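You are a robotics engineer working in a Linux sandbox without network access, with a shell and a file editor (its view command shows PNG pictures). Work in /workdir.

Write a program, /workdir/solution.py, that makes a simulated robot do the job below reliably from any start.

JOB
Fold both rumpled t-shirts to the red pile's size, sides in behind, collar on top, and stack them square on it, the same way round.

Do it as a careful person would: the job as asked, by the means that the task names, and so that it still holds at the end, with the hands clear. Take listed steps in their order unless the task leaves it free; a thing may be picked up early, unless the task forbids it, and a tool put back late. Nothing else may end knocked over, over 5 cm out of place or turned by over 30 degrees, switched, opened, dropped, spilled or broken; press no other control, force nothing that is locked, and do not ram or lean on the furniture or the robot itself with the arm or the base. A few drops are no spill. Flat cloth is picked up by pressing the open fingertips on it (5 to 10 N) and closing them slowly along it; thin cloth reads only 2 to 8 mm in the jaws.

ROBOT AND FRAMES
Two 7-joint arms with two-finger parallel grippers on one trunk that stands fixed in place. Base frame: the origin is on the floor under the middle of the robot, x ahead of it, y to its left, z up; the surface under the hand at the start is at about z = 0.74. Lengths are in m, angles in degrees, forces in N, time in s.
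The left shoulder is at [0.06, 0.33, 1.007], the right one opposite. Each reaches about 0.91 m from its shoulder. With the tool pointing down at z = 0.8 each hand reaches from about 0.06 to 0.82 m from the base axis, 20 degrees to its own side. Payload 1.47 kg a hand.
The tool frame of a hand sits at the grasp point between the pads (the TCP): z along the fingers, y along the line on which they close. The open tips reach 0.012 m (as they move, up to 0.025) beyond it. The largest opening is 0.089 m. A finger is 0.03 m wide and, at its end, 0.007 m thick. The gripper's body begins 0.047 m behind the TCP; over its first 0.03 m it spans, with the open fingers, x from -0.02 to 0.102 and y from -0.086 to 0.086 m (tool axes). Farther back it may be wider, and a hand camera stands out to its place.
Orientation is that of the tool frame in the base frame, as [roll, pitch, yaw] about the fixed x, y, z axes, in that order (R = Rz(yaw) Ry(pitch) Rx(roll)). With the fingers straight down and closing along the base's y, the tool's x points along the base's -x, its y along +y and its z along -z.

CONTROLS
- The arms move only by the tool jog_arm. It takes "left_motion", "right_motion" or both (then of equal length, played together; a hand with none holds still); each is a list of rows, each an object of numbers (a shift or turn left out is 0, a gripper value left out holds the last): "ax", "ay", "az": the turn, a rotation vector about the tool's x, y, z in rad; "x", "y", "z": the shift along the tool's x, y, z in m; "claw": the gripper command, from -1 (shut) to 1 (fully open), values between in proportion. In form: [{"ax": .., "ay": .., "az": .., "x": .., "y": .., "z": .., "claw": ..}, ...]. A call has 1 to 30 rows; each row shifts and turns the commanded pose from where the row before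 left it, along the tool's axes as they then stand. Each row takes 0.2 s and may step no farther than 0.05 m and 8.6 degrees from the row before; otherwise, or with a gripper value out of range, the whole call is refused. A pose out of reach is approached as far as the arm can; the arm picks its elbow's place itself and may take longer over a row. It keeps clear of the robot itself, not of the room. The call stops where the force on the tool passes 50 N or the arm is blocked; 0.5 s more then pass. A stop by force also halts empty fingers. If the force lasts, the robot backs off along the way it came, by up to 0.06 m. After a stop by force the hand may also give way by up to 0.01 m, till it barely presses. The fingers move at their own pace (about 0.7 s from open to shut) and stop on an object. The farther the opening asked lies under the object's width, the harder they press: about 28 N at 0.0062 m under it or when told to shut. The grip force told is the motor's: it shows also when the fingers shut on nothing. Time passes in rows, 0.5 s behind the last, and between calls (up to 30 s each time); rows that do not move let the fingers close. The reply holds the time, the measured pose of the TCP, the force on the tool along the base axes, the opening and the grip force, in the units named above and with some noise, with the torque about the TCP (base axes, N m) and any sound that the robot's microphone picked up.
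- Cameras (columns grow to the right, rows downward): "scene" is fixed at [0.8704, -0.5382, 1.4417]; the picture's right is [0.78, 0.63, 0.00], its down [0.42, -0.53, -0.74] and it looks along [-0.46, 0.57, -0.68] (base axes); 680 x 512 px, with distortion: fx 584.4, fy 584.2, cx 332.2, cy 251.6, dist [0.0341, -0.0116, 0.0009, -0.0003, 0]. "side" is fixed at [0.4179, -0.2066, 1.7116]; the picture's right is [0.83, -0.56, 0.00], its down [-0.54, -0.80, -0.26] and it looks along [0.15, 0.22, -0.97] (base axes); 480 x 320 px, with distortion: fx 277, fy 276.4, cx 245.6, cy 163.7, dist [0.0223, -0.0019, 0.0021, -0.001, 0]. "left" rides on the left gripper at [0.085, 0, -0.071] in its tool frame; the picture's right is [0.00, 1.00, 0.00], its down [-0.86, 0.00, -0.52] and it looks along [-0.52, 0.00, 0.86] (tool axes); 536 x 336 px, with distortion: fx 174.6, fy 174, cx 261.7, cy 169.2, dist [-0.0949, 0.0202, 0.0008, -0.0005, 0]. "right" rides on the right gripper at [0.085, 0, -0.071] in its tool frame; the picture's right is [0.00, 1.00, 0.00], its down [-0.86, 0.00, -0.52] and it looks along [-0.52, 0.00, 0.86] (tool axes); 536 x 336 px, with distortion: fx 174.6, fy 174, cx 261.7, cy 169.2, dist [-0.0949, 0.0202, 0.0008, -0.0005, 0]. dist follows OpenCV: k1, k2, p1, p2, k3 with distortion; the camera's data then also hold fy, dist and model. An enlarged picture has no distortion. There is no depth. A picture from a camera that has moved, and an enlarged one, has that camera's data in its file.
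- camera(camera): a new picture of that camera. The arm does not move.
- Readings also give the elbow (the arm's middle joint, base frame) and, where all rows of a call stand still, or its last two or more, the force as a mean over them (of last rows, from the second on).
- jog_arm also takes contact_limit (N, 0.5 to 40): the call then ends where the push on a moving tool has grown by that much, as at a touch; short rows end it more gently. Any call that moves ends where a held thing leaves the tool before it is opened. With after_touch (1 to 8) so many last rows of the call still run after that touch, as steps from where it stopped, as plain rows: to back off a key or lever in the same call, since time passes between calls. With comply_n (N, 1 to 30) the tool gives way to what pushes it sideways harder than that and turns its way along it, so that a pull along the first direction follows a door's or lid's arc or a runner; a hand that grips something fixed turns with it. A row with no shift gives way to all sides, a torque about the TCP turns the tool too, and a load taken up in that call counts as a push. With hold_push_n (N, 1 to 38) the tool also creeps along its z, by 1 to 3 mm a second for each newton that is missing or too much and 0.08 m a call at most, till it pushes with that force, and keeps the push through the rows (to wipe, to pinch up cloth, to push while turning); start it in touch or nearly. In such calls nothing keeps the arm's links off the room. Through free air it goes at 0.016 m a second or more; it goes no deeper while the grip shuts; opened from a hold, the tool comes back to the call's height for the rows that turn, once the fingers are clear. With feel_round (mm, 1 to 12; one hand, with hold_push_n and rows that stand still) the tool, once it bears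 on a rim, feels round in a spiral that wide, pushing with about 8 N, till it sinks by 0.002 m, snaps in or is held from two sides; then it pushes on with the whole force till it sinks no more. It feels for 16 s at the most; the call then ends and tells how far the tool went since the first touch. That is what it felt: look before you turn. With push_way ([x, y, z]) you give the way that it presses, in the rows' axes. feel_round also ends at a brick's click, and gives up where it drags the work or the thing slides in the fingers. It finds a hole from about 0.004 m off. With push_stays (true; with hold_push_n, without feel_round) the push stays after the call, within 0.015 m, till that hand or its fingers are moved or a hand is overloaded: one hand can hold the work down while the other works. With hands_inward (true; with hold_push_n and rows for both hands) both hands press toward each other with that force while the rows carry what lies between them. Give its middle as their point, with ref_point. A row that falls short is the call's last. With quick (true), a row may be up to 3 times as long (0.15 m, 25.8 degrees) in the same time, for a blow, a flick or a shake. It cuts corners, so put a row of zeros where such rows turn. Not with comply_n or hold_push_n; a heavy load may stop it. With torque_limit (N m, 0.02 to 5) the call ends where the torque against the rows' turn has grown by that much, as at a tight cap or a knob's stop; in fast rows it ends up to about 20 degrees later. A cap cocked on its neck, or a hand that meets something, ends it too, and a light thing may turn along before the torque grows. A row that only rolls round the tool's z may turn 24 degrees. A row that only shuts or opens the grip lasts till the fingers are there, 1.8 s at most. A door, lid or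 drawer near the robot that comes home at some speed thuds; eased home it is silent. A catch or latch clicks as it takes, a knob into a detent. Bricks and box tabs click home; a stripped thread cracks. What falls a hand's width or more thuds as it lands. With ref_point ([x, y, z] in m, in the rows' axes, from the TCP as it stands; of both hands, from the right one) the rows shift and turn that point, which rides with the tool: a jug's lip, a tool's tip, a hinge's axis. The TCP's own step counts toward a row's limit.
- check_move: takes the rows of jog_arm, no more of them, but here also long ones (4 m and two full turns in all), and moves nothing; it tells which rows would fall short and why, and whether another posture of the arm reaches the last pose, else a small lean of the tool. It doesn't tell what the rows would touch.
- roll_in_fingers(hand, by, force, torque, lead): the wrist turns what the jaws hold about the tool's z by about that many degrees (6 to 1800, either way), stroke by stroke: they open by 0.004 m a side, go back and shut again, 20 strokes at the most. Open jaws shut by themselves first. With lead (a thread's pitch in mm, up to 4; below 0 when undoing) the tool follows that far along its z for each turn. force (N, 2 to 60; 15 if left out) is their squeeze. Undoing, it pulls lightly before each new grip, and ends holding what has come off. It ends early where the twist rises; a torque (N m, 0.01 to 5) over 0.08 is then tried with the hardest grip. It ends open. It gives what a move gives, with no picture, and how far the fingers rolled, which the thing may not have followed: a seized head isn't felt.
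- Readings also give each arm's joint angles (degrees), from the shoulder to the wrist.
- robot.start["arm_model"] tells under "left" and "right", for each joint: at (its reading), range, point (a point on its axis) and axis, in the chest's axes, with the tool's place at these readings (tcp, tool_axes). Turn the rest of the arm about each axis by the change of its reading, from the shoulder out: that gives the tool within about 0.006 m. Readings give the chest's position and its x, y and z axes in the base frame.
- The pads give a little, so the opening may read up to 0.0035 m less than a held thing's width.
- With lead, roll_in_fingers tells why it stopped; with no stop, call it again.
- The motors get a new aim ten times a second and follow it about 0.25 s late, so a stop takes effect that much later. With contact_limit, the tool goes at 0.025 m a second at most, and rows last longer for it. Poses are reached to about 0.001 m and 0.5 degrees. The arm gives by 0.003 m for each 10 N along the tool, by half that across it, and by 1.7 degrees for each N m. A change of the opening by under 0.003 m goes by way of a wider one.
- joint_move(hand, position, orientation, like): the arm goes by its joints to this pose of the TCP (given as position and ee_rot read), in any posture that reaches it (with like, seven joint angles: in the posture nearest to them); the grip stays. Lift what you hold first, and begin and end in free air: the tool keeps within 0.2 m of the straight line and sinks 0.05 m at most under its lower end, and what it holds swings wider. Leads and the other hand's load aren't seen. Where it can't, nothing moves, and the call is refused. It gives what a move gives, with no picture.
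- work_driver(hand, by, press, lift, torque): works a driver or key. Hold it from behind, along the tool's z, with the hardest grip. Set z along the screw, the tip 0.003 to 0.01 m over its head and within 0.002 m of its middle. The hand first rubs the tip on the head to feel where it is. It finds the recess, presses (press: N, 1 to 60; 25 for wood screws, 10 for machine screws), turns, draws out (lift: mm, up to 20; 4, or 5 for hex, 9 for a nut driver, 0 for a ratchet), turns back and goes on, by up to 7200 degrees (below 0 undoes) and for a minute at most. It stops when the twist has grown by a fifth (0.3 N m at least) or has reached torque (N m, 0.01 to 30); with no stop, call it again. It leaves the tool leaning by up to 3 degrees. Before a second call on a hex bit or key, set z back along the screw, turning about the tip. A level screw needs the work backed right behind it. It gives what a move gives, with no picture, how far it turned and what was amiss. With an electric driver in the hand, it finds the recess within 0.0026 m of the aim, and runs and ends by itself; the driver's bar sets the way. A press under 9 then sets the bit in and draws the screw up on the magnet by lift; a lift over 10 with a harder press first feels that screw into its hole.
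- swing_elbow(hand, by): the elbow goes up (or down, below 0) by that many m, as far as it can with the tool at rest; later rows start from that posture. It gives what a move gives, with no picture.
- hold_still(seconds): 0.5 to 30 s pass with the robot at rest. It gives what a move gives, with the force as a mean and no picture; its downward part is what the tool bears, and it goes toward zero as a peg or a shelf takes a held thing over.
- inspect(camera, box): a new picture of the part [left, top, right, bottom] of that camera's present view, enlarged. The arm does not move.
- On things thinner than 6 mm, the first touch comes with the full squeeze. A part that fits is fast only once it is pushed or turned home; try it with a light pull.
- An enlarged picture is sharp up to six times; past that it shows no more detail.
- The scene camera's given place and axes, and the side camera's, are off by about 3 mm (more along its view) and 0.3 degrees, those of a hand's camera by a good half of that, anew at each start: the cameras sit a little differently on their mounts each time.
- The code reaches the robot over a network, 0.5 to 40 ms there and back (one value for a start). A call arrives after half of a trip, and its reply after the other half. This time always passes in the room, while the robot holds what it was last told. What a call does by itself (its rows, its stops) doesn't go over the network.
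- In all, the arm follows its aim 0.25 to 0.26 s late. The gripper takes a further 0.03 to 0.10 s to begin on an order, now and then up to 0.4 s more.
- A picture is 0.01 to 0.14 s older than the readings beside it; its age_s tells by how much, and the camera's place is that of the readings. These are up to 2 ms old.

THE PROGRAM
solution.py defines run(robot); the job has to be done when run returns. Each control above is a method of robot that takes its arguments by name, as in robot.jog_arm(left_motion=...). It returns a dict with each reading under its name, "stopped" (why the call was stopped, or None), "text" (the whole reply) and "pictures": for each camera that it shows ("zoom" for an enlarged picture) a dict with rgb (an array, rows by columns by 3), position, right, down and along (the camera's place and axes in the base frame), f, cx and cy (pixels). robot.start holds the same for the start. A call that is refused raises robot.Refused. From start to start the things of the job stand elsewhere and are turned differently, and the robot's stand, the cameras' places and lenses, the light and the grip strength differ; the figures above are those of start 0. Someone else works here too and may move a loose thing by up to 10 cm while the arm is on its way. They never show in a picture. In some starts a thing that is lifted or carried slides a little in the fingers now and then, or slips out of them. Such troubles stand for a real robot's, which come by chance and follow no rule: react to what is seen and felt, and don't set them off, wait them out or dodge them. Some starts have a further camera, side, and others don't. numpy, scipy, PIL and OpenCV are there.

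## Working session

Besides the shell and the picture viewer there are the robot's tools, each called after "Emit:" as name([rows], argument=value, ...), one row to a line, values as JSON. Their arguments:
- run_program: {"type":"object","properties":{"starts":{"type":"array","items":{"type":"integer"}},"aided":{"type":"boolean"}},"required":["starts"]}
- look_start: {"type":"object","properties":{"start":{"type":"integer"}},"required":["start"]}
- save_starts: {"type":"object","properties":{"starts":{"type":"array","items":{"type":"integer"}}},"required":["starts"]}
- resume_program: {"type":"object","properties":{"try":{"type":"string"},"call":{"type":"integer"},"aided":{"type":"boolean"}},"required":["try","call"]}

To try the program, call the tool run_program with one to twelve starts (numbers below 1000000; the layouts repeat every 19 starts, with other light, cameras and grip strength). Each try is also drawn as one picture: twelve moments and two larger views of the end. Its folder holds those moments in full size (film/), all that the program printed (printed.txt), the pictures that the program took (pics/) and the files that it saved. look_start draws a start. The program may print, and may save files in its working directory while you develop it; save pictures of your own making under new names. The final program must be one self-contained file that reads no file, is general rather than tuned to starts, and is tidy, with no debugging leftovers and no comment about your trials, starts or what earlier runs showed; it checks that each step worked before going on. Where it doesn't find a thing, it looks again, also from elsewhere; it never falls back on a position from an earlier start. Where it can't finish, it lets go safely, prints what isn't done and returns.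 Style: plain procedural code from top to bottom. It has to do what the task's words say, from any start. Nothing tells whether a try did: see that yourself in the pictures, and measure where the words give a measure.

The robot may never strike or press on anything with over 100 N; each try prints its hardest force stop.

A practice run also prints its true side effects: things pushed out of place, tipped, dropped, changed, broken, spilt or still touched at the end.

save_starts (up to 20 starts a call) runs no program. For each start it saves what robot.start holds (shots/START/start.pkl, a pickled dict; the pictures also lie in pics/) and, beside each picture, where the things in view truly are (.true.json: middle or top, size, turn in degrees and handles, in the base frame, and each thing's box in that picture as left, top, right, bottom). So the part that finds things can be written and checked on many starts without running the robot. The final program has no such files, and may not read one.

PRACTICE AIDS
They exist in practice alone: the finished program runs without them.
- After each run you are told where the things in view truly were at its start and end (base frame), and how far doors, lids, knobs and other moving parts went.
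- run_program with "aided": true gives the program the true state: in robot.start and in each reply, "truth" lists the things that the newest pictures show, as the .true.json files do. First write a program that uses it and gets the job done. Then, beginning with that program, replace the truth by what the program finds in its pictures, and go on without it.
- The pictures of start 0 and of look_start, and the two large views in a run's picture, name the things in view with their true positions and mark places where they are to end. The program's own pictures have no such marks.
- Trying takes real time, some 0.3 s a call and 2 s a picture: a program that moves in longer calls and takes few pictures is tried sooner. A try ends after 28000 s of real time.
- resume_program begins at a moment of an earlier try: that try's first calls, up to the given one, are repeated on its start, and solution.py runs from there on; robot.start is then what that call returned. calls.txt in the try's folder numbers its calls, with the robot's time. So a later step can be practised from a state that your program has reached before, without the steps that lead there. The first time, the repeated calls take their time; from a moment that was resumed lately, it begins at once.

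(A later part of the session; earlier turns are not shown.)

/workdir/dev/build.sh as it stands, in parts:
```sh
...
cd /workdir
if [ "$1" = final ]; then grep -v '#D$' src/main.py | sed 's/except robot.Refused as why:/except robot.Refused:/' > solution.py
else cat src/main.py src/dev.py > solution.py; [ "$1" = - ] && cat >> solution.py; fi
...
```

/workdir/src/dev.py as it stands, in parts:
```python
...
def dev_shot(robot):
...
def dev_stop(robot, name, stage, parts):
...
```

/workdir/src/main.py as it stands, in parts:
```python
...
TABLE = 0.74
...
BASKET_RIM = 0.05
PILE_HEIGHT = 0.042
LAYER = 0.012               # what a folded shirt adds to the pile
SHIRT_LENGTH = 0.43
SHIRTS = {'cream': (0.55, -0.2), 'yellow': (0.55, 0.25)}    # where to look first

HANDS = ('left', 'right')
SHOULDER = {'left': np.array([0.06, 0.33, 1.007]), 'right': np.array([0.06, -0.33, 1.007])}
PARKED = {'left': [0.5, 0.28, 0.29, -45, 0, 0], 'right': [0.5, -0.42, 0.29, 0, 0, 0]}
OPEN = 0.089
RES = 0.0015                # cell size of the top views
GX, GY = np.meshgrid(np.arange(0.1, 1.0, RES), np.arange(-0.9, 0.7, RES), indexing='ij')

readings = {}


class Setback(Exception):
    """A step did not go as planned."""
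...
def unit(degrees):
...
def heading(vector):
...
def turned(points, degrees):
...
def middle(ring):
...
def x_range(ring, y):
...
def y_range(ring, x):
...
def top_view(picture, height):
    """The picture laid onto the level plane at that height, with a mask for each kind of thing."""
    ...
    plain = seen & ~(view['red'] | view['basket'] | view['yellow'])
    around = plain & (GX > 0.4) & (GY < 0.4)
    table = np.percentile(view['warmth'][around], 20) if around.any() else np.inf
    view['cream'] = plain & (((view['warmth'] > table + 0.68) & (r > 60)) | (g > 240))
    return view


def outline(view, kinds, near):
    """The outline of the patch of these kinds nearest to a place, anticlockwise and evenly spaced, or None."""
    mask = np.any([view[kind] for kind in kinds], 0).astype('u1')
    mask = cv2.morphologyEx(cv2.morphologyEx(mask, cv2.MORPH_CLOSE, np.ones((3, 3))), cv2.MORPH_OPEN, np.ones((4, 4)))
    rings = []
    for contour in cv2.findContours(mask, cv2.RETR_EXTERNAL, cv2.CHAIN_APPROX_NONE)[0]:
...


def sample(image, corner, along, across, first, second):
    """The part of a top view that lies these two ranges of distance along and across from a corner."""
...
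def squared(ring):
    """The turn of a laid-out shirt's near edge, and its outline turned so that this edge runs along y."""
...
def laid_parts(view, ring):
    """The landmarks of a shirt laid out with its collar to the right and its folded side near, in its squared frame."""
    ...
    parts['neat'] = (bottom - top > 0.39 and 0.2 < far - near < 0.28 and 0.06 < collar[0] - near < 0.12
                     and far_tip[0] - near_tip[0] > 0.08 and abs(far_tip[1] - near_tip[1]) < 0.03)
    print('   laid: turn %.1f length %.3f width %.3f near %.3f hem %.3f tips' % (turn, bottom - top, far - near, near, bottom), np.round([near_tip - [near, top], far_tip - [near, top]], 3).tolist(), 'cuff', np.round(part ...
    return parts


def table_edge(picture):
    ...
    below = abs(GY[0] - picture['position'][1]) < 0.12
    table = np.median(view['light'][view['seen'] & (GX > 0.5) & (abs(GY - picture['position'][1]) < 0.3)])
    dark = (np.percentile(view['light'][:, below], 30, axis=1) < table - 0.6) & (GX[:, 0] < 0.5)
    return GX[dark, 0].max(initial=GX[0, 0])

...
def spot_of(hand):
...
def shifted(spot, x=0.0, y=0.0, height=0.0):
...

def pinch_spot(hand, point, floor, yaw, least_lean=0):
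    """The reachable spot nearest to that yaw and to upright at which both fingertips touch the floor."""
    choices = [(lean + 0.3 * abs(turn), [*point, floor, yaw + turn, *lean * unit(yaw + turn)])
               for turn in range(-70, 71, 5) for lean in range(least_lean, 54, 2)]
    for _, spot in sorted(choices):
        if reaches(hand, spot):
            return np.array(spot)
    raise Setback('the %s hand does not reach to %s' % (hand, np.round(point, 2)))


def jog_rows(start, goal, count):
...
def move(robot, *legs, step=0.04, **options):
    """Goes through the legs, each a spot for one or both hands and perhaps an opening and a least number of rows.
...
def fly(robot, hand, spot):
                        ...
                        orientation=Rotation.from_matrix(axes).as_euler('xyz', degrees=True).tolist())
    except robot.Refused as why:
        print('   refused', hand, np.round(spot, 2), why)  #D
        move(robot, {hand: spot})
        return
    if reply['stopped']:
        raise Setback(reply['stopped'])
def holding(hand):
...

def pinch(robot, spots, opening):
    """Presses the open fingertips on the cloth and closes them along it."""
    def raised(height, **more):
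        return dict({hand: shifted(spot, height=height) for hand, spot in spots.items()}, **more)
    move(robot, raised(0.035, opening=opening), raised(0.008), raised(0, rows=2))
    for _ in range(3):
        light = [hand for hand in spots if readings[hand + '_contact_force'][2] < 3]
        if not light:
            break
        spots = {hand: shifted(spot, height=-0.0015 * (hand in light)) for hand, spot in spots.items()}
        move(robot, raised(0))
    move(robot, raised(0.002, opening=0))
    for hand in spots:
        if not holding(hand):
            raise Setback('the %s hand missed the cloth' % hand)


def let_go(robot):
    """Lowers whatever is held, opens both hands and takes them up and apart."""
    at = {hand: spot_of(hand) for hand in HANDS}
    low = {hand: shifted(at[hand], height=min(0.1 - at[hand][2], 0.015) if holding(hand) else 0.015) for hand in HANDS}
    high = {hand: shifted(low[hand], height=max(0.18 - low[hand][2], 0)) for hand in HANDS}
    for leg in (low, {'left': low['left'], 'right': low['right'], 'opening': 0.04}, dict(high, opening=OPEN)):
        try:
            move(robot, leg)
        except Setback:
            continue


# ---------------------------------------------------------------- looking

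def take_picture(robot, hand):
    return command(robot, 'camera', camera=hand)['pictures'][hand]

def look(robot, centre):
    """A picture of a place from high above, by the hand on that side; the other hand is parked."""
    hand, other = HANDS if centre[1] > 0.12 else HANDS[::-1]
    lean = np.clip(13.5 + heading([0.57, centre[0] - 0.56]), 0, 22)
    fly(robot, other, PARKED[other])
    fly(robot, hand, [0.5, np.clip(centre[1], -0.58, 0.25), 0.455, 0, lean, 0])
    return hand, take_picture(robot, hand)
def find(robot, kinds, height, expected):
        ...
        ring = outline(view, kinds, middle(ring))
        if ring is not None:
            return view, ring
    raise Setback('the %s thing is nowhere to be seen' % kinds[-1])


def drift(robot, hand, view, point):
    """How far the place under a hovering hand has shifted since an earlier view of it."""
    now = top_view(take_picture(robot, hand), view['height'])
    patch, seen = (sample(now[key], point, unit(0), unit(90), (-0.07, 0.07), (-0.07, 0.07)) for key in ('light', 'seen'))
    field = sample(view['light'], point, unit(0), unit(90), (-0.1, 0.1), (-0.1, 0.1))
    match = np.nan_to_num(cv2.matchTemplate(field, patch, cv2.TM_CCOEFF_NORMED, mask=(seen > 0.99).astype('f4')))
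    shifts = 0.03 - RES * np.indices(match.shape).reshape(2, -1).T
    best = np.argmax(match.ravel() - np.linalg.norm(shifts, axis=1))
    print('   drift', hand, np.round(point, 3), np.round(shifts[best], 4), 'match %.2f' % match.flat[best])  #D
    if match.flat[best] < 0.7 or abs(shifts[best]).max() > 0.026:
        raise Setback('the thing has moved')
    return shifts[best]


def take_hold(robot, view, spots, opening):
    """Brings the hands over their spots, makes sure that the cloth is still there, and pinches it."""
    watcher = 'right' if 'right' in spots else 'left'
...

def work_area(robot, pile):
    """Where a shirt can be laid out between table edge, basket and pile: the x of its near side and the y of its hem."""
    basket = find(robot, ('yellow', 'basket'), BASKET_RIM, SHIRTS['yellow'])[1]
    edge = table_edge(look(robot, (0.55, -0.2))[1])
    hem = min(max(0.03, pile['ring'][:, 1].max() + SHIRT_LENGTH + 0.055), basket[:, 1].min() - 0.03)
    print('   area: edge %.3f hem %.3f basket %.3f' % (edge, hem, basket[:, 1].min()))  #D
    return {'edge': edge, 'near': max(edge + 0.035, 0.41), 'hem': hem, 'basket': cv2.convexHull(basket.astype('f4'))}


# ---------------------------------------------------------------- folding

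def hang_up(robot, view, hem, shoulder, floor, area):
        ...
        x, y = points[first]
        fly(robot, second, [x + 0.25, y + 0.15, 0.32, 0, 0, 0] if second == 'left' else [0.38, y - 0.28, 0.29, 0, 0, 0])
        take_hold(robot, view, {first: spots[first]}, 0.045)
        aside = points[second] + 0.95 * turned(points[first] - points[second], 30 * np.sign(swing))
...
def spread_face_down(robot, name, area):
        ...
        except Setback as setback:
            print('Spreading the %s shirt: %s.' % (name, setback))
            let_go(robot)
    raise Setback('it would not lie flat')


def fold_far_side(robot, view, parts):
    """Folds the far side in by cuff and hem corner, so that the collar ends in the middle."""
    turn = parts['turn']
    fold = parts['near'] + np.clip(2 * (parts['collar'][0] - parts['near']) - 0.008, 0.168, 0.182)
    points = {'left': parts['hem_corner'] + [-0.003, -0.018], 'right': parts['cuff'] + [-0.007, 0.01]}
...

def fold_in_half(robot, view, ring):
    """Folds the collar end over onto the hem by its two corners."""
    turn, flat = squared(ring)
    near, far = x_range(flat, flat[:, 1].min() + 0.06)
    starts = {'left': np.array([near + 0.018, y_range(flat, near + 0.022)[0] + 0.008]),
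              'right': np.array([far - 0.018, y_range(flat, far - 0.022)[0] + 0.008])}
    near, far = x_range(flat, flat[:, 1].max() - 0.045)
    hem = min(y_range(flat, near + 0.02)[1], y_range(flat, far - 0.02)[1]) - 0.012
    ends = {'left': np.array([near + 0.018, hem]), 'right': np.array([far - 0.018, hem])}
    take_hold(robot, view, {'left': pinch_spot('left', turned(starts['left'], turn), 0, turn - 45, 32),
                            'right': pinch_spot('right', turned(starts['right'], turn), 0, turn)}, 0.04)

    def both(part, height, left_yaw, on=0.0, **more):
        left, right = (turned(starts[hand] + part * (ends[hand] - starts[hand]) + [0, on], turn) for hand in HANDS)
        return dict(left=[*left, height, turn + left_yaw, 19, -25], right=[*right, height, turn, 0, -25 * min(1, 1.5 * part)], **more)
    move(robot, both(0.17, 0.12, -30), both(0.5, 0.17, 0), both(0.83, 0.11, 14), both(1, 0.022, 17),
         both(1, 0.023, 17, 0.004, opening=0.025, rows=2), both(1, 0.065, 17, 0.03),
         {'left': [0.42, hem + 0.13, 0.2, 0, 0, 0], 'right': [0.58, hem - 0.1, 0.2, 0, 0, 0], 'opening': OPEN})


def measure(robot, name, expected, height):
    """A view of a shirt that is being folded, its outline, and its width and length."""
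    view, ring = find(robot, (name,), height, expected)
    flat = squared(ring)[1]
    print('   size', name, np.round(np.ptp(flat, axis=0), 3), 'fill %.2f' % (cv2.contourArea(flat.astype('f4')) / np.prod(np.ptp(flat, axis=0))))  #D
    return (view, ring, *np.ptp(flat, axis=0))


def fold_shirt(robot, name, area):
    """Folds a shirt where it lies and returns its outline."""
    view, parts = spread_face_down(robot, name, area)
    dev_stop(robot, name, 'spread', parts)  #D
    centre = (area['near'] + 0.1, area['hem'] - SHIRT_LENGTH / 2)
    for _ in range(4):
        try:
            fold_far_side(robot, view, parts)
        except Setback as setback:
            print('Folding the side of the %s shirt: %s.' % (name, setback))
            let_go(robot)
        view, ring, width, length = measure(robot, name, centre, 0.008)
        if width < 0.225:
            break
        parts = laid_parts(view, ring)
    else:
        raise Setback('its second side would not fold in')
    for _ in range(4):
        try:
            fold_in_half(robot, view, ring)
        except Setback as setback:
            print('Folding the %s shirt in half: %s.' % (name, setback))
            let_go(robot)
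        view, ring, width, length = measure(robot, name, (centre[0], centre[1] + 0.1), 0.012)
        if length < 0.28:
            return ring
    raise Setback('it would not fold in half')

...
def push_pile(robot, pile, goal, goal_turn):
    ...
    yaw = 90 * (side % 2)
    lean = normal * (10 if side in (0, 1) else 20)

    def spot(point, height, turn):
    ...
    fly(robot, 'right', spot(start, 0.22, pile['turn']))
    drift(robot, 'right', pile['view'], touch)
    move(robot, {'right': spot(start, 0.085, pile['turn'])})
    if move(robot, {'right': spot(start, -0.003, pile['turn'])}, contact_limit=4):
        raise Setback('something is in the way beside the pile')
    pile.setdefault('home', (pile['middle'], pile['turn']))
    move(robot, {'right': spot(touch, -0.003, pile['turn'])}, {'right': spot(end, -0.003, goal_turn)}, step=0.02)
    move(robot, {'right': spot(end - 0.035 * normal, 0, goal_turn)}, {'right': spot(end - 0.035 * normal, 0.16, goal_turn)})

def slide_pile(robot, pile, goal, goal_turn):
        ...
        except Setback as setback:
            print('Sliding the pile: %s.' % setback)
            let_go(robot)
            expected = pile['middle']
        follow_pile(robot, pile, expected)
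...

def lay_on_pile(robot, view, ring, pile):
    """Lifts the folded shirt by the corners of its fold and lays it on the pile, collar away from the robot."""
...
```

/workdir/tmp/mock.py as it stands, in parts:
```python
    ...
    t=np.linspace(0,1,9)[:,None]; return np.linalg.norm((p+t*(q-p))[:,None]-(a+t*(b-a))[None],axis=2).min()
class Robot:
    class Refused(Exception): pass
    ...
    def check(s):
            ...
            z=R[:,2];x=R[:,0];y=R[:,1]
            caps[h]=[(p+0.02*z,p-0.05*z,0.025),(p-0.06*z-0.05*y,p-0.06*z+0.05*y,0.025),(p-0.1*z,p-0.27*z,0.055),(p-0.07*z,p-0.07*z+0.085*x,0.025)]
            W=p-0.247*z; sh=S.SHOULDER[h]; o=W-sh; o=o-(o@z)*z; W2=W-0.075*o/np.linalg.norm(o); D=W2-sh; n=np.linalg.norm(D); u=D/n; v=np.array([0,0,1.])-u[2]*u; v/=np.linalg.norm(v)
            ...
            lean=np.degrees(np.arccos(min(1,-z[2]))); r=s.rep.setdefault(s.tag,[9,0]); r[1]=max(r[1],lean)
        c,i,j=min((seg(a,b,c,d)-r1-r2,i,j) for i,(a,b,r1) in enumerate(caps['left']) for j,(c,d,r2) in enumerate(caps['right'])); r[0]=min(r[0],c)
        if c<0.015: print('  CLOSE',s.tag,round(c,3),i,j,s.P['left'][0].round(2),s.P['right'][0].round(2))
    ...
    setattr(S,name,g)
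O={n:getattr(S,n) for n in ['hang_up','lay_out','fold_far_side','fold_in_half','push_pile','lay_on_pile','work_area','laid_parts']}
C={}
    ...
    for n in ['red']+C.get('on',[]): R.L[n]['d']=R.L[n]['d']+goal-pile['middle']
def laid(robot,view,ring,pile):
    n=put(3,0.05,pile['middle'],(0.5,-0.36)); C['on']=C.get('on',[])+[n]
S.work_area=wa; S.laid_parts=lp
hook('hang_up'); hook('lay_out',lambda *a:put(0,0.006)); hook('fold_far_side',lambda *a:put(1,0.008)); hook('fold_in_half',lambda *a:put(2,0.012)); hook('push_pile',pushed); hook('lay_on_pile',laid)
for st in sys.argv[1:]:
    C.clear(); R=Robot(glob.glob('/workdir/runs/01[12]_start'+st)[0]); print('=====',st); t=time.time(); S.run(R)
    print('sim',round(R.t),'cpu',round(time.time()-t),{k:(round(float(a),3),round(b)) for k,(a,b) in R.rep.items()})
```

```bash
cd /workdir && cp src/main.py src/main_v1.py && cat > tmp/edit1.py <<'EOF'
import re
s = open('/workdir/src/main.py').read()
def rep(a, b):
    global s
    assert s.count(a) == 1, (s.count(a), a)
    s = s.replace(a, b)
def func(name, text):
    global s
    m = re.search(r'^def %s\(.*?(?=\n\n\n|\Z)' % name, s, re.S | re.M)
    assert m, name
    s = s[:m.start()] + text.strip('\n') + s[m.end():]

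rep("LAYER = 0.012               # what", "LAYER = 0.018               # what")
rep("SHIRT_LENGTH = 0.43\n", "SHIRT_LENGTH = 0.43\nPUSH_HEIGHT = -0.0095       # fully open fingers are shorter, so their tips then just clear the table\n")
rep("readings = {}\n", "readings = {}\ntable = {'edge': 0.4}       # the x from which on there is table; measured at the beginning\n")
rep("""    around = plain & (GX > 0.4) & (GY < 0.4)
    table = np.percentile(view['warmth'][around], 20) if around.any() else np.inf
    view['cream'] = plain & (((view['warmth'] > table + 0.68) & (r > 60)) | (g > 240))
    return view
""", """    around = plain & (GX > table['edge'] + 0.01) & (GY < 0.4)
    grey = np.percentile(view['warmth'][around], 20) if around.any() else np.inf
    view['cream'] = plain & (((view['warmth'] > grey + 0.68) & (r > 60)) | (g > 240))
    return view


def mask_of(view, kinds, gap):
    \"\"\"Where things of these kinds show, with gaps of up to so many cells closed.\"\"\"
    return cv2.morphologyEx(np.any([view[kind] for kind in kinds], 0).astype('u1'), cv2.MORPH_CLOSE, np.ones((gap, gap)))
""")
rep("""    mask = np.any([view[kind] for kind in kinds], 0).astype('u1')
    mask = cv2.morphologyEx(cv2.morphologyEx(mask, cv2.MORPH_CLOSE, np.ones((3, 3))), cv2.MORPH_OPEN, np.ones((4, 4)))
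""", """    mask = cv2.morphologyEx(mask_of(view, kinds, 3), cv2.MORPH_OPEN, np.ones((4, 4)))
""")
rep("""                     and far_tip[0] - near_tip[0] > 0.08 and abs(far_tip[1] - near_tip[1]) < 0.03)""",
    """                     and far_tip[0] - near_tip[0] > 0.08 and abs(far_tip[1] - near_tip[1]) < 0.03
                     and parts['cuff'][0] - near > 0.3)""")
rep("""    table = np.median(view['light'][view['seen'] & (GX > 0.5) & (abs(GY - picture['position'][1]) < 0.3)])
    dark = (np.percentile(view['light'][:, below], 30, axis=1) < table - 0.6) & (GX[:, 0] < 0.5)""",
"""    light = np.median(view['light'][view['seen'] & (GX > 0.5) & (abs(GY - picture['position'][1]) < 0.3)])
    dark = (np.percentile(view['light'][:, below], 30, axis=1) < light - 0.6) & (GX[:, 0] < 0.5)""")

func('reaches', '''
def wrist_at(spot):
    """Where the wrist is when the hand is at that spot, and the way in which the fingers point."""
    lean = np.radians(np.hypot(spot[4], spot[5]))
    fingers = np.array([*unit(heading(spot[4:])) * np.sin(lean), -np.cos(lean)])
    return np.array([spot[0], spot[1], TABLE + spot[2]]) - 0.272 * fingers, fingers


def reaches(hand, spot):
    """Whether the arm's wrist can be where this spot needs it, with a little to spare."""
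    wrist, fingers = wrist_at(spot)
    along = (wrist - SHOULDER[hand]) @ fingers
    return np.hypot(along, np.linalg.norm(wrist - SHOULDER[hand] - along * fingers) - 0.075) < 0.638
''')
func('pinch_spot', '''
def pinch_spot(hand, point, floor, yaw, least_lean=0):
    """The spot nearest to that yaw and to upright at which both fingertips touch the floor, clear of the other shoulder."""
    choices = [(lean + 0.3 * abs(turn), [*point, floor, yaw + turn, *lean * unit(yaw + turn)])
               for turn in range(-90, 91, 5) for lean in range(least_lean, 54, 2)]
    for _, spot in sorted(choices):
        if reaches(hand, spot) and np.linalg.norm((wrist_at(spot)[0] - SHOULDER[OTHER[hand]])[:2]) > 0.185:
            return np.array(spot)
    raise Setback('the %s hand does not reach to %s' % (hand, np.round(point, 2)))
''')
rep("HANDS = ('left', 'right')\n", "HANDS = ('left', 'right')\nOTHER = {'left': 'right', 'right': 'left'}\n")
rep("""    except robot.Refused as why:
        print('   refused', hand, np.round(spot, 2), why)  #D
        move(robot, {hand: spot})
        return
""", """    except robot.Refused as refusal:
        raise Setback('the %s hand has no way to %s: %s' % (hand, np.round(spot[:2], 2), refusal)) from refusal
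""")
func('pinch', '''
def pinch(robot, spots, opening):
    """Presses the open fingertips on the cloth, closes them along it and lifts it a little."""
    def raised(places, height, **more):
        return dict({hand: shifted(spot, height=height) for hand, spot in places.items()}, **more)
    move(robot, raised(spots, 0.035, opening=opening), raised(spots, 0.008), raised(spots, 0.001, rows=2))
    for _ in range(4):
        light = {hand: spot_of(hand) for hand in spots if readings[hand + '_contact_force'][2] < 4}
        if not light:
            break
        move(robot, raised(light, -0.0015))
    pressed = {hand: spot_of(hand) for hand in spots}
    print('   pressed', [(round(pressed[hand][2], 4), readings[hand + '_contact_force'][2]) for hand in spots])  #D
    move(robot, raised(pressed, 0.002, opening=0.01), raised(pressed, 0.002, opening=0), raised(pressed, 0.012))
    for hand in spots:
        if not holding(hand):
            raise Setback('the %s hand missed the cloth' % hand)
''')
func('let_go', '''
def let_go(robot):
    """Lays down whatever is held, opens both hands and takes them up and apart."""
    at = {hand: spot_of(hand) for hand in HANDS}
    drop = max([at[hand][2] - 0.09 for hand in HANDS if holding(hand)] + [0])
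    drag = min(drop, max(min(at[hand][0] for hand in HANDS) - table['edge'] - 0.05, 0), 0.25)
    low = {hand: shifted(at[hand], x=-drag, height=-drop if holding(hand) and drop else 0.015) for hand in HANDS}
    high = {hand: shifted(low[hand], height=max(0.2 - low[hand][2], 0)) for hand in HANDS}
    gap = np.clip(0.3 - (high['left'][1] - high['right'][1]), 0, 0.4)
    apart = {'left': shifted(high['left'], y=gap), 'right': high['right'], 'opening': OPEN}
    for leg in (low, dict(low, opening=0.04), high, apart):
        try:
            move(robot, leg)
        except Setback:
            continue
''')
rep("""    hand, other = HANDS if centre[1] > 0.12 else HANDS[::-1]
    lean = np.clip(13.5 + heading([0.57, centre[0] - 0.56]), 0, 22)
    fly(robot, other, PARKED[other])
""", """    hand = 'left' if centre[1] > 0.12 else 'right'
    lean = np.clip(13.5 + heading([0.57, centre[0] - 0.56]), 0, 22)
    fly(robot, OTHER[hand], PARKED[OTHER[hand]])
""")
rep("""        if ring is not None:
            return view, ring
""", """        if ring is not None:
            return dict(view, kinds=kinds), ring
""")
func('drift', '''
def drift(robot, hand, view, point):
    """How far the outline under a hovering hand has shifted since an earlier view of it."""
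    now = top_view(take_picture(robot, hand), view['height'])
    patch, seen = (sample(image, point, unit(0), unit(90), (-0.07, 0.07), (-0.07, 0.07))
                   for image in (mask_of(now, view['kinds'], 5), now['seen']))
    field = sample(mask_of(view, view['kinds'], 5), point, unit(0), unit(90), (-0.115, 0.115), (-0.115, 0.115))
    match = cv2.matchTemplate(field, patch, cv2.TM_CCOEFF_NORMED, mask=(seen > 0.99).astype('f4'))
    match = np.nan_to_num(match, posinf=0, neginf=0)
    shifts = 0.045 - RES * np.indices(match.shape).reshape(2, -1).T
    best = np.argmax(match.ravel() - np.linalg.norm(shifts, axis=1))
    print('   drift', hand, np.round(point, 3), np.round(shifts[best], 4), 'match %.2f' % match.flat[best])  #D
    if match.flat[best] < 0.7 or abs(shifts[best]).max() > 0.04:
        raise Setback('the thing has moved')
    return shifts[best]
''')
func('work_area', '''
def work_area(robot, pile):
    """Where a shirt can be laid out between table edge, basket and pile: the x of its near side and the y of its hem."""
    basket = find(robot, ('yellow', 'basket'), BASKET_RIM, SHIRTS['yellow'])[1]
    near = max(table['edge'] + 0.035, 0.41)
    limit = basket[abs(basket[:, 0] - near - 0.125) < 0.175, 1].min(initial=0.3) - 0.03
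    hem = min(max(0.03, pile['ring'][:, 1].max() + SHIRT_LENGTH + 0.055), limit)
    print('   area: edge %.3f hem %.3f basket %.3f %.3f' % (table['edge'], hem, basket[:, 1].min(), limit + 0.03))  #D
    return {'near': max(near, 0.41 + (hem - 0.03) / 2), 'hem': hem, 'size': pile['size'],
            'basket': cv2.convexHull(basket.astype('f4'))}
''')
rep("""        fly(robot, second, [x + 0.25, y + 0.15, 0.32, 0, 0, 0] if second == 'left' else [0.38, y - 0.28, 0.29, 0, 0, 0])
""", """        waiting = {'left': [x + 0.25, y + 0.15, 0.32, 0, 0, 0],
                   'right': [np.interp(y, (-0.37, -0.27), (0.26, 0.38)), y - 0.27, 0.29, -20, 0, 0]}
        fly(robot, second, waiting[second])
""")
rep("def fold_far_side(robot, view, parts):", "def fold_far_side(robot, view, parts, width):")
rep("np.clip(2 * (parts['collar'][0] - parts['near']) - 0.008, 0.168, 0.182)", "np.clip(2 * (parts['collar'][0] - parts['near']) - 0.008, width - 0.021, width - 0.007)")
func('fold_in_half', '''
def fold_in_half(robot, view, ring):
    """Rolls the collar end over onto the hem by its two corners, low, so that the sides stay folded."""
    turn, flat = squared(ring)
    near, far = x_range(flat, flat[:, 1].min() + 0.06)
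    starts = {'left': np.array([near + 0.018, y_range(flat, near + 0.022)[0] + 0.012]),
              'right': np.array([far - 0.018, y_range(flat, far - 0.022)[0] + 0.012])}
    near, far = x_range(flat, flat[:, 1].max() - 0.045)
    hem = flat[:, 1].max() - 0.022
    ends = {'left': np.array([near + 0.018, hem]), 'right': np.array([far - 0.018, hem])}
    take_hold(robot, view, {'left': pinch_spot('left', turned(starts['left'], turn), 0, turn - 45, 32),
                            'right': pinch_spot('right', turned(starts['right'], turn), 0, turn)}, 0.04)

    def both(part, height, left_yaw, left_lean, on=0.0, **more):
        left, right = (turned(starts[hand] + part * (ends[hand] - starts[hand]) + [0.013, on], turn) for hand in HANDS)
        return dict(left=[*left, height, turn + left_yaw, left_lean, -25 + 5 * part],
                    right=[*right, height, turn, 0, -25 * min(1, 1.5 * part)], **more)
    move(robot, both(0.1, 0.063, -35, 22), both(0.3, 0.09, -5, 24), both(0.55, 0.09, 32, 22), both(0.7, 0.09, 40, 15),
         both(0.9, 0.054, 40, 9), both(1, 0.022, 40, 8), both(1, 0.023, 40, 8, 0.004, opening=0.025, rows=2),
         both(1, 0.065, 40, 8, 0.03), both(1, 0.11, 40, 0, 0.04),
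         {'left': [near + 0.03, hem + 0.2, 0.2, 30, 0, 0], 'right': [far + 0.03, hem - 0.08, 0.2, 0, 0, 0], 'opening': OPEN})
''')
func('measure', '''
def measure(robot, name, expected, height):
    """A view of a shirt that is being folded, its outline, and its length and width."""
    view, ring = find(robot, (name,), height, expected)
    flat = squared(ring)[1]
    print('   size', name, np.round(np.ptp(flat, axis=0), 3), 'fill %.2f' % (cv2.contourArea(flat.astype('f4')) / np.prod(np.ptp(flat, axis=0))))  #D
    return view, ring, np.ptp(flat, axis=0)[::-1]
''')
func('fold_shirt', '''
def fold_shirt(robot, name, area):
    """Folds a shirt where it lies and returns its outline."""
    view, parts = spread_face_down(robot, name, area)
    dev_stop(robot, name, 'spread', parts)  #D
    centre = (area['near'] + 0.1, area['hem'] - SHIRT_LENGTH / 2)
    for _ in range(4):
        try:
            fold_far_side(robot, view, parts, area['size'][1])
        except Setback as setback:
            recover(robot, 'Folding the side of the %s shirt' % name, setback)
        view, ring, size = measure(robot, name, centre, 0.008)
        if size[1] < area['size'][1] + 0.03:
            break
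        parts = laid_parts(view, ring)
    else:
        raise Setback('its second side would not fold in')
    for _ in range(4):
        try:
            fold_in_half(robot, view, ring)
        except Setback as setback:
            recover(robot, 'Folding the %s shirt in half' % name, setback)
        view, ring, size = measure(robot, name, (centre[0], centre[1] + 0.1), 0.012)
        if size[0] < area['size'][0] + 0.04:
            return ring
    raise Setback('it would not fold in half')
''')
rep("""            print('Spreading the %s shirt: %s.' % (name, setback))
            let_go(robot)
""", """            recover(robot, 'Spreading the %s shirt' % name, setback)
""")
rep("""# ---------------------------------------------------------------- looking
""", """def recover(robot, step, setback):
    print('%s: %s.' % (step, setback))
    let_go(robot)


# ---------------------------------------------------------------- looking
""")
rep("""    lean = normal * (10 if side in (0, 1) else 20)
""", """    lean = normal * (8 if side in (0, 1) else 12)
""")
rep("""    drift(robot, 'right', pile['view'], touch)
    move(robot, {'right': spot(start, 0.085, pile['turn'])})
    if move(robot, {'right': spot(start, -0.003, pile['turn'])}, contact_limit=4):
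        raise Setback('something is in the way beside the pile')
    pile.setdefault('home', (pile['middle'], pile['turn']))
    move(robot, {'right': spot(touch, -0.003, pile['turn'])}, {'right': spot(end, -0.003, goal_turn)}, step=0.02)
""", """    if abs(drift(robot, 'right', pile['view'], touch)).max() > 0.03:
        raise Setback('the pile has moved')
    move(robot, {'right': spot(start, pile['height'] + 0.02, pile['turn']), 'opening': OPEN})
    move(robot, {'right': spot(start, PUSH_HEIGHT, pile['turn'])}, contact_limit=4)
    if spot_of('right')[2] > PUSH_HEIGHT + 0.0035:
        raise Setback('something is in the way beside the pile')
    pile.setdefault('home', (pile['middle'], pile['turn']))
    move(robot, {'right': spot(touch, PUSH_HEIGHT, pile['turn'])}, {'right': spot(end, PUSH_HEIGHT, goal_turn)}, step=0.02)
""")
rep("""            print('Sliding the pile: %s.' % setback)
            let_go(robot)
""", """            recover(robot, 'Sliding the pile', setback)
""")
i = s.index("def lay_on_pile(")
s = s[:i] + '''def return_pile(robot, pile):
    if 'home' in pile:
        slide_pile(robot, pile, *pile['home'])
        del pile['home']


def pick_up_folded(robot, name, expected):
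    """Pinches the folded shirt at both ends of its fold; tells its turn and its length beyond the hands."""
    for _ in range(3):
        view, ring = find(robot, (name,), 0.012, expected)
        turn, flat = squared(ring)
        near, far = x_range(flat, flat[:, 1].min() + 0.04)
        left = np.array([near + 0.018, y_range(flat, near + 0.022)[0] + 0.01])
        right = np.array([far - 0.018, y_range(flat, far - 0.022)[0] + 0.01])
        try:
            take_hold(robot, view, {'left': pinch_spot('left', turned(left, turn), 0.002, turn, 24),
                                    'right': pinch_spot('right', turned(right, turn), 0.003, turn)}, 0.05)
            return turn, flat[:, 1].max() - (left[1] + right[1]) / 2
        except Setback as setback:
            recover(robot, 'Picking up the %s shirt' % name, setback)
    raise Setback('it could not be picked up')


def lay_on_pile(robot, turn, length, pile):
    """Lifts the folded shirt by its fold, turns it and lays it on the pile, collar away from the robot."""
    left, right = (spot_of(hand)[:2] for hand in HANDS)
    held, half = (left + right) / 2, np.linalg.norm(right - left) / 2

    def both(point, height, yaw, left_lean, right_lean, **more):
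        return dict(left=[*point - half * unit(yaw), height, yaw, *left_lean],
                    right=[*point + half * unit(yaw), height, yaw, *right_lean], **more)
    away, yaw, top = unit(pile['turn']), pile['turn'] - 90, pile['height']
    fold = pile['middle'] - away * (length - 0.01) / 2
    move(robot, both(held + [0, 0.03], 0.1, turn, (20, -20), (0, 0)),
         both(held + [0.02, 0.1], 0.2, -25, (12, -25), (0, 5)),
         both(held + [0.04, 0.1], top + length + 0.02, -60, (5, -22), (5, 5)),
         both(fold + away * (length + 0.005), top + length + 0.015, yaw, (10, -20), (15, 5)))
    dev_shot(robot)  #D
    move(robot, both(fold + away * length * 0.97, top + length - 0.035, yaw, (20, -20), (20, 5)),
         both(fold + away * length * 0.4, top + length * 0.48, yaw, (22, -20), (22, 5)),
         both(fold + away * 0.008, top + 0.015, yaw, (22, -20), (20, 5)),
         both(fold + away * 0.004, top + 0.016, yaw, (22, -20), (20, 5), opening=0.035, rows=2),
         both(fold - away * 0.025, top + 0.055, yaw, (22, -20), (15, 5)),
         {'left': [0.42, fold[1] + 0.3, 0.25, -60, 0, 0], 'right': [0.48, fold[1] - 0.09, 0.25, -60, 0, 0], 'opening': OPEN})


def overhang(pile, name):
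    """How far the top shirt's farthest edge lies off the matching edge of the pile."""
    ring = outline(pile['view'], (name,), pile['middle'])
    if ring is None:
        return np.inf
    flat = turned(ring - pile['middle'], -pile['turn'])
    print('   stacked', name, np.round(flat.min(0), 3), np.round(flat.max(0), 3), 'middle', np.round(middle(flat), 3))  #D
    return abs(np.r_[-flat.min(0), flat.max(0)] - np.tile(pile['size'], 2) / 2).max()


def stack_shirt(robot, name, ring, pile):
    """Fetches the pile to the folded shirt and lays the shirt on it."""
    follow_pile(robot, pile, pile['middle'])
    slide_pile(robot, pile, np.array([max(0.49, table['edge'] + 0.12), ring[:, 1].min() - 0.165]), 0)
    lay_on_pile(robot, *pick_up_folded(robot, name, middle(ring)), pile)
    pile.update(kinds=pile['kinds'] + (name,), height=pile['height'] + LAYER)
    pile['view'], pile['ring'] = find(robot, pile['kinds'], pile['height'], pile['middle'])


def run(robot):
    readings.update(robot.start)
    to_do = list(SHIRTS)
    try:
        fly(robot, 'right', PARKED['right'])
        table['edge'] = table_edge(look(robot, SHIRTS['cream'])[1])
        pile = first_sight_of_pile(robot)
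        for name in SHIRTS:
            ring = fold_shirt(robot, name, work_area(robot, pile))
            stack_shirt(robot, name, ring, pile)
            return_pile(robot, pile)
            if overhang(pile, name) > 0.035:
                print('Not done: the %s shirt does not lie square on the pile.' % name)
            to_do.remove(name)
        fly(robot, 'right', PARKED['right'])
    except (Setback, robot.Refused) as setback:
        let_go(robot)
        print('Not done: folding and stacking the %s shirt (%s).' % (' and the '.join(to_do), setback))
'''
open('/workdir/src/main.py', 'w').write(s)
EOF
python3 tmp/edit1.py && sed -i "s/ | sed 's\/except robot.Refused as why:\/except robot.Refused:\/'//" dev/build.sh && cat dev/build.sh && dev/build.sh
python3 - <<'EOF'
s=open('/workdir/tmp/mock.py').read()
s=s.replace("class Robot:","""from scipy.spatial import cKDTree
def box(x,y,z):
    g=[np.linspace(a,b,max(2,int(abs(b-a)/0.008)+2)) for a,b in (x,y,z)]; return np.stack(np.meshgrid(*g),-1).reshape(-1,3)
FIX=np.vstack([box((-w,w),(-.05,.05),(z,z)) for z,w in zip(np.linspace(-.05,-.15,12),np.linspace(.025,.037,12))]+[box((-.056,-.033),(-.017,.017),(-.12,-.083)),box((.073,.108),(-.0125,.0125),(-.1,-.068)),np.linspace([.08,0,-.095],[.035,0,-.125],8)]+[[[.04*np.cos(a),.04*np.sin(a),z] for a in np.arange(0,6.28,.3) for z in np.arange(-.28,-.15,.01)]])
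def shape(w):
    e=0.045+0.041*w/0.089; tip=0.025-0.013*(w/0.089)**2
    return np.vstack([FIX]+[box((-.015,.015),(s*w/2,s*(w/2+.01)),(-.03,tip)) for s in (-1,1)]+[np.linspace([x,s*(w/2+.02),-.03],[x,s*e,-.07],6) for s in (-1,1) for x in (-.012,.012)])
class Robot:""")
s=s.replace("""caps[h]=[(p+0.02*z,p-0.05*z,0.025),(p-0.06*z-0.05*y,p-0.06*z+0.05*y,0.025),(p-0.1*z,p-0.27*z,0.055),(p-0.07*z,p-0.07*z+0.085*x,0.025)]""",
"""caps[h]=[(p-0.17*z,p-0.27*z,0.045)]; pts[h]=p+shape(s.w[h])@R.T
            rr=np.linalg.norm((p-0.247*z-S.SHOULDER[h])[:2]); ol=np.degrees(np.arcsin(z[:2]@S.unit(S.heading(p-S.SHOULDER[h]))))
            if rr<0.385 and ol>20: print('  SING',s.tag,h,round(rr,3),round(ol))
            if pts[h][len(FIX)-1::-1,2].min()<0.76: print('  LOW',s.tag,h,pts[h][:len(FIX),2].min())""")
s=s.replace("caps={}\n","caps={}; pts={}\n")
s=s.replace("; r[0]=min(r[0],c)","\n        d,k=cKDTree(pts['left']).query(pts['right'],distance_upper_bound=0.1)\n        if d.min()<c: c=d.min(); j=shape(s.w['right'])[d.argmin()].round(2); i=shape(s.w['left'])[k[d.argmin()]].round(2)\n        r[0]=min(r[0],c)")
s=s.replace("def laid(robot,view,ring,pile):","def laid(robot,turn,length,pile):")
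s=s.replace("'work_area','laid_parts']","'work_area','laid_parts','pick_up_folded']").replace("hook('hang_up');","hook('hang_up'); hook('pick_up_folded');")
s=s.replace("R=Robot(","S.table['edge']=0.4; R=Robot(")
open('/workdir/tmp/mock.py','w').write(s)
EOF
nproc; python3 tmp/mock.py 4 17 2>&1 | tail -120
```

```text
#!/bin/bash
# dev/build.sh [final]  ; extra dev code on stdin when called with "-"
cd /workdir
if [ "$1" = final ]; then grep -v '#D$' src/main.py > solution.py
else cat src/main.py src/dev.py > solution.py; [ "$1" = - ] && cat >> solution.py; fi
python3 -c "import solution"; date
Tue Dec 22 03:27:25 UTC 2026
2
===== 4
   area: edge 0.297 hem 0.030 basket 0.124 0.124
  hang cream [ 0.401 -0.282] [ 0.681 -0.358] False
   drift left [ 0.401 -0.282] [0. 0.] match 1.00
   pressed [(np.float64(0.001), 9)]
   drift right [ 0.681 -0.358] [0. 0.] match 1.00
   pressed [(np.float64(0.001), 9)]
   span 0.373 0.004 0.004
  SING lay_out right 0.381 21
   laid: turn 1.0 length 0.435 width 0.272 near 0.413 hem 0.029 tips [[0.07, 0.002], [0.171, 0.0]] cuff [0.327 0.106] print 0.0000 0.0000 neat False
   drift right [ 0.738 -0.277] [0. 0.] match 1.00
   pressed [(np.float64(0.001), 9), (np.float64(0.001), 9)]
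  SING fold_far_side right 0.373 25
  SING fold_far_side right 0.349 25
  SING fold_far_side right 0.325 25
  SING fold_far_side right 0.302 25
  SING fold_far_side right 0.278 25
  SING fold_far_side right 0.276 25
  SING fold_far_side right 0.274 25
   size cream [0.206 0.432] fill 0.83
   laid: turn 2.0 length 0.432 width 0.183 near 0.413 hem 0.022 tips [[0.069, 0.0], [0.148, 0.002]] cuff [0.151 0.006] print 0.0000 0.0000 neat False
   drift right [ 0.571 -0.374] [0. 0.] match 1.00
   pressed [(np.float64(0.001), 9), (np.float64(0.001), 9)]
   size cream [0.206 0.432] fill 0.83
   laid: turn 2.0 length 0.432 width 0.183 near 0.413 hem 0.022 tips [[0.069, 0.0], [0.148, 0.002]] cuff [0.151 0.006] print 0.0000 0.0000 neat False
   drift right [ 0.571 -0.374] [0. 0.] match 1.00
   pressed [(np.float64(0.001), 9), (np.float64(0.001), 9)]
   size cream [0.206 0.432] fill 0.83
   laid: turn 2.0 length 0.432 width 0.183 near 0.413 hem 0.022 tips [[0.069, 0.0], [0.148, 0.002]] cuff [0.151 0.006] print 0.0000 0.0000 neat False
   drift right [ 0.571 -0.374] [0. 0.] match 1.00
   pressed [(np.float64(0.001), 9), (np.float64(0.001), 9)]
   size cream [0.206 0.432] fill 0.83
   laid: turn 2.0 length 0.432 width 0.183 near 0.413 hem 0.022 tips [[0.069, 0.0], [0.148, 0.002]] cuff [0.151 0.006] print 0.0000 0.0000 neat False
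Not done: folding and stacking the cream and the yellow shirt (its second side would not fold in).
sim 105 cpu 8 {'': (0.396, 12), 'area': (0.396, 12), 'hang_up': (0.148, 25), 'lay_out': (0.267, 28), '-': (0.38, 14), 'fold_far_side': (0.21, 25)}
===== 17
   area: edge 0.198 hem 0.030 basket 0.067 0.067
  hang cream [ 0.262 -0.386] [ 0.548 -0.376] False
   drift left [ 0.262 -0.386] [0. 0.] match 1.00
   pressed [(np.float64(0.001), 9)]
   drift right [ 0.548 -0.376] [0. 0.] match 0.99
   pressed [(np.float64(0.001), 9)]
   span 0.373 0.004 0.004
  SING lay_out right 0.381 21
   laid: turn 1.0 length 0.435 width 0.272 near 0.413 hem 0.029 tips [[0.072, 0.0], [0.171, 0.0]] cuff [0.327 0.106] print 0.0000 0.0000 neat False
   drift right [ 0.738 -0.277] [0. 0.] match 1.00
   pressed [(np.float64(0.001), 9), (np.float64(0.001), 9)]
  SING fold_far_side right 0.371 25
  SING fold_far_side right 0.347 25
  SING fold_far_side right 0.323 25
  SING fold_far_side right 0.299 25
  SING fold_far_side right 0.274 25
  SING fold_far_side right 0.272 25
  SING fold_far_side right 0.27 25
   size cream [0.206 0.432] fill 0.83
   laid: turn 2.0 length 0.432 width 0.183 near 0.413 hem 0.022 tips [[0.069, 0.0], [0.148, 0.002]] cuff [0.151 0.006] print 0.0000 0.0000 neat False
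   drift right [ 0.571 -0.374] [0. 0.] match 1.00
   pressed [(np.float64(0.001), 9), (np.float64(0.001), 9)]
   size cream [0.206 0.432] fill 0.83
   laid: turn 2.0 length 0.432 width 0.183 near 0.413 hem 0.022 tips [[0.069, 0.0], [0.148, 0.002]] cuff [0.151 0.006] print 0.0000 0.0000 neat False
   drift right [ 0.571 -0.374] [0. 0.] match 1.00
   pressed [(np.float64(0.001), 9), (np.float64(0.001), 9)]
   size cream [0.206 0.432] fill 0.83
   laid: turn 2.0 length 0.432 width 0.183 near 0.413 hem 0.022 tips [[0.069, 0.0], [0.148, 0.002]] cuff [0.151 0.006] print 0.0000 0.0000 neat False
   drift right [ 0.571 -0.374] [0. 0.] match 1.00
   pressed [(np.float64(0.001), 9), (np.float64(0.001), 9)]
   size cream [0.206 0.432] fill 0.83
   laid: turn 2.0 length 0.432 width 0.183 near 0.413 hem 0.022 tips [[0.069, 0.0], [0.148, 0.002]] cuff [0.151 0.006] print 0.0000 0.0000 neat False
Not done: folding and stacking the cream and the yellow shirt (its second side would not fold in).
sim 111 cpu 9 {'': (0.396, 12), 'area': (0.396, 12), 'hang_up': (0.068, 25), 'lay_out': (0.267, 28), '-': (0.38, 14), 'fold_far_side': (0.21, 25)}
```

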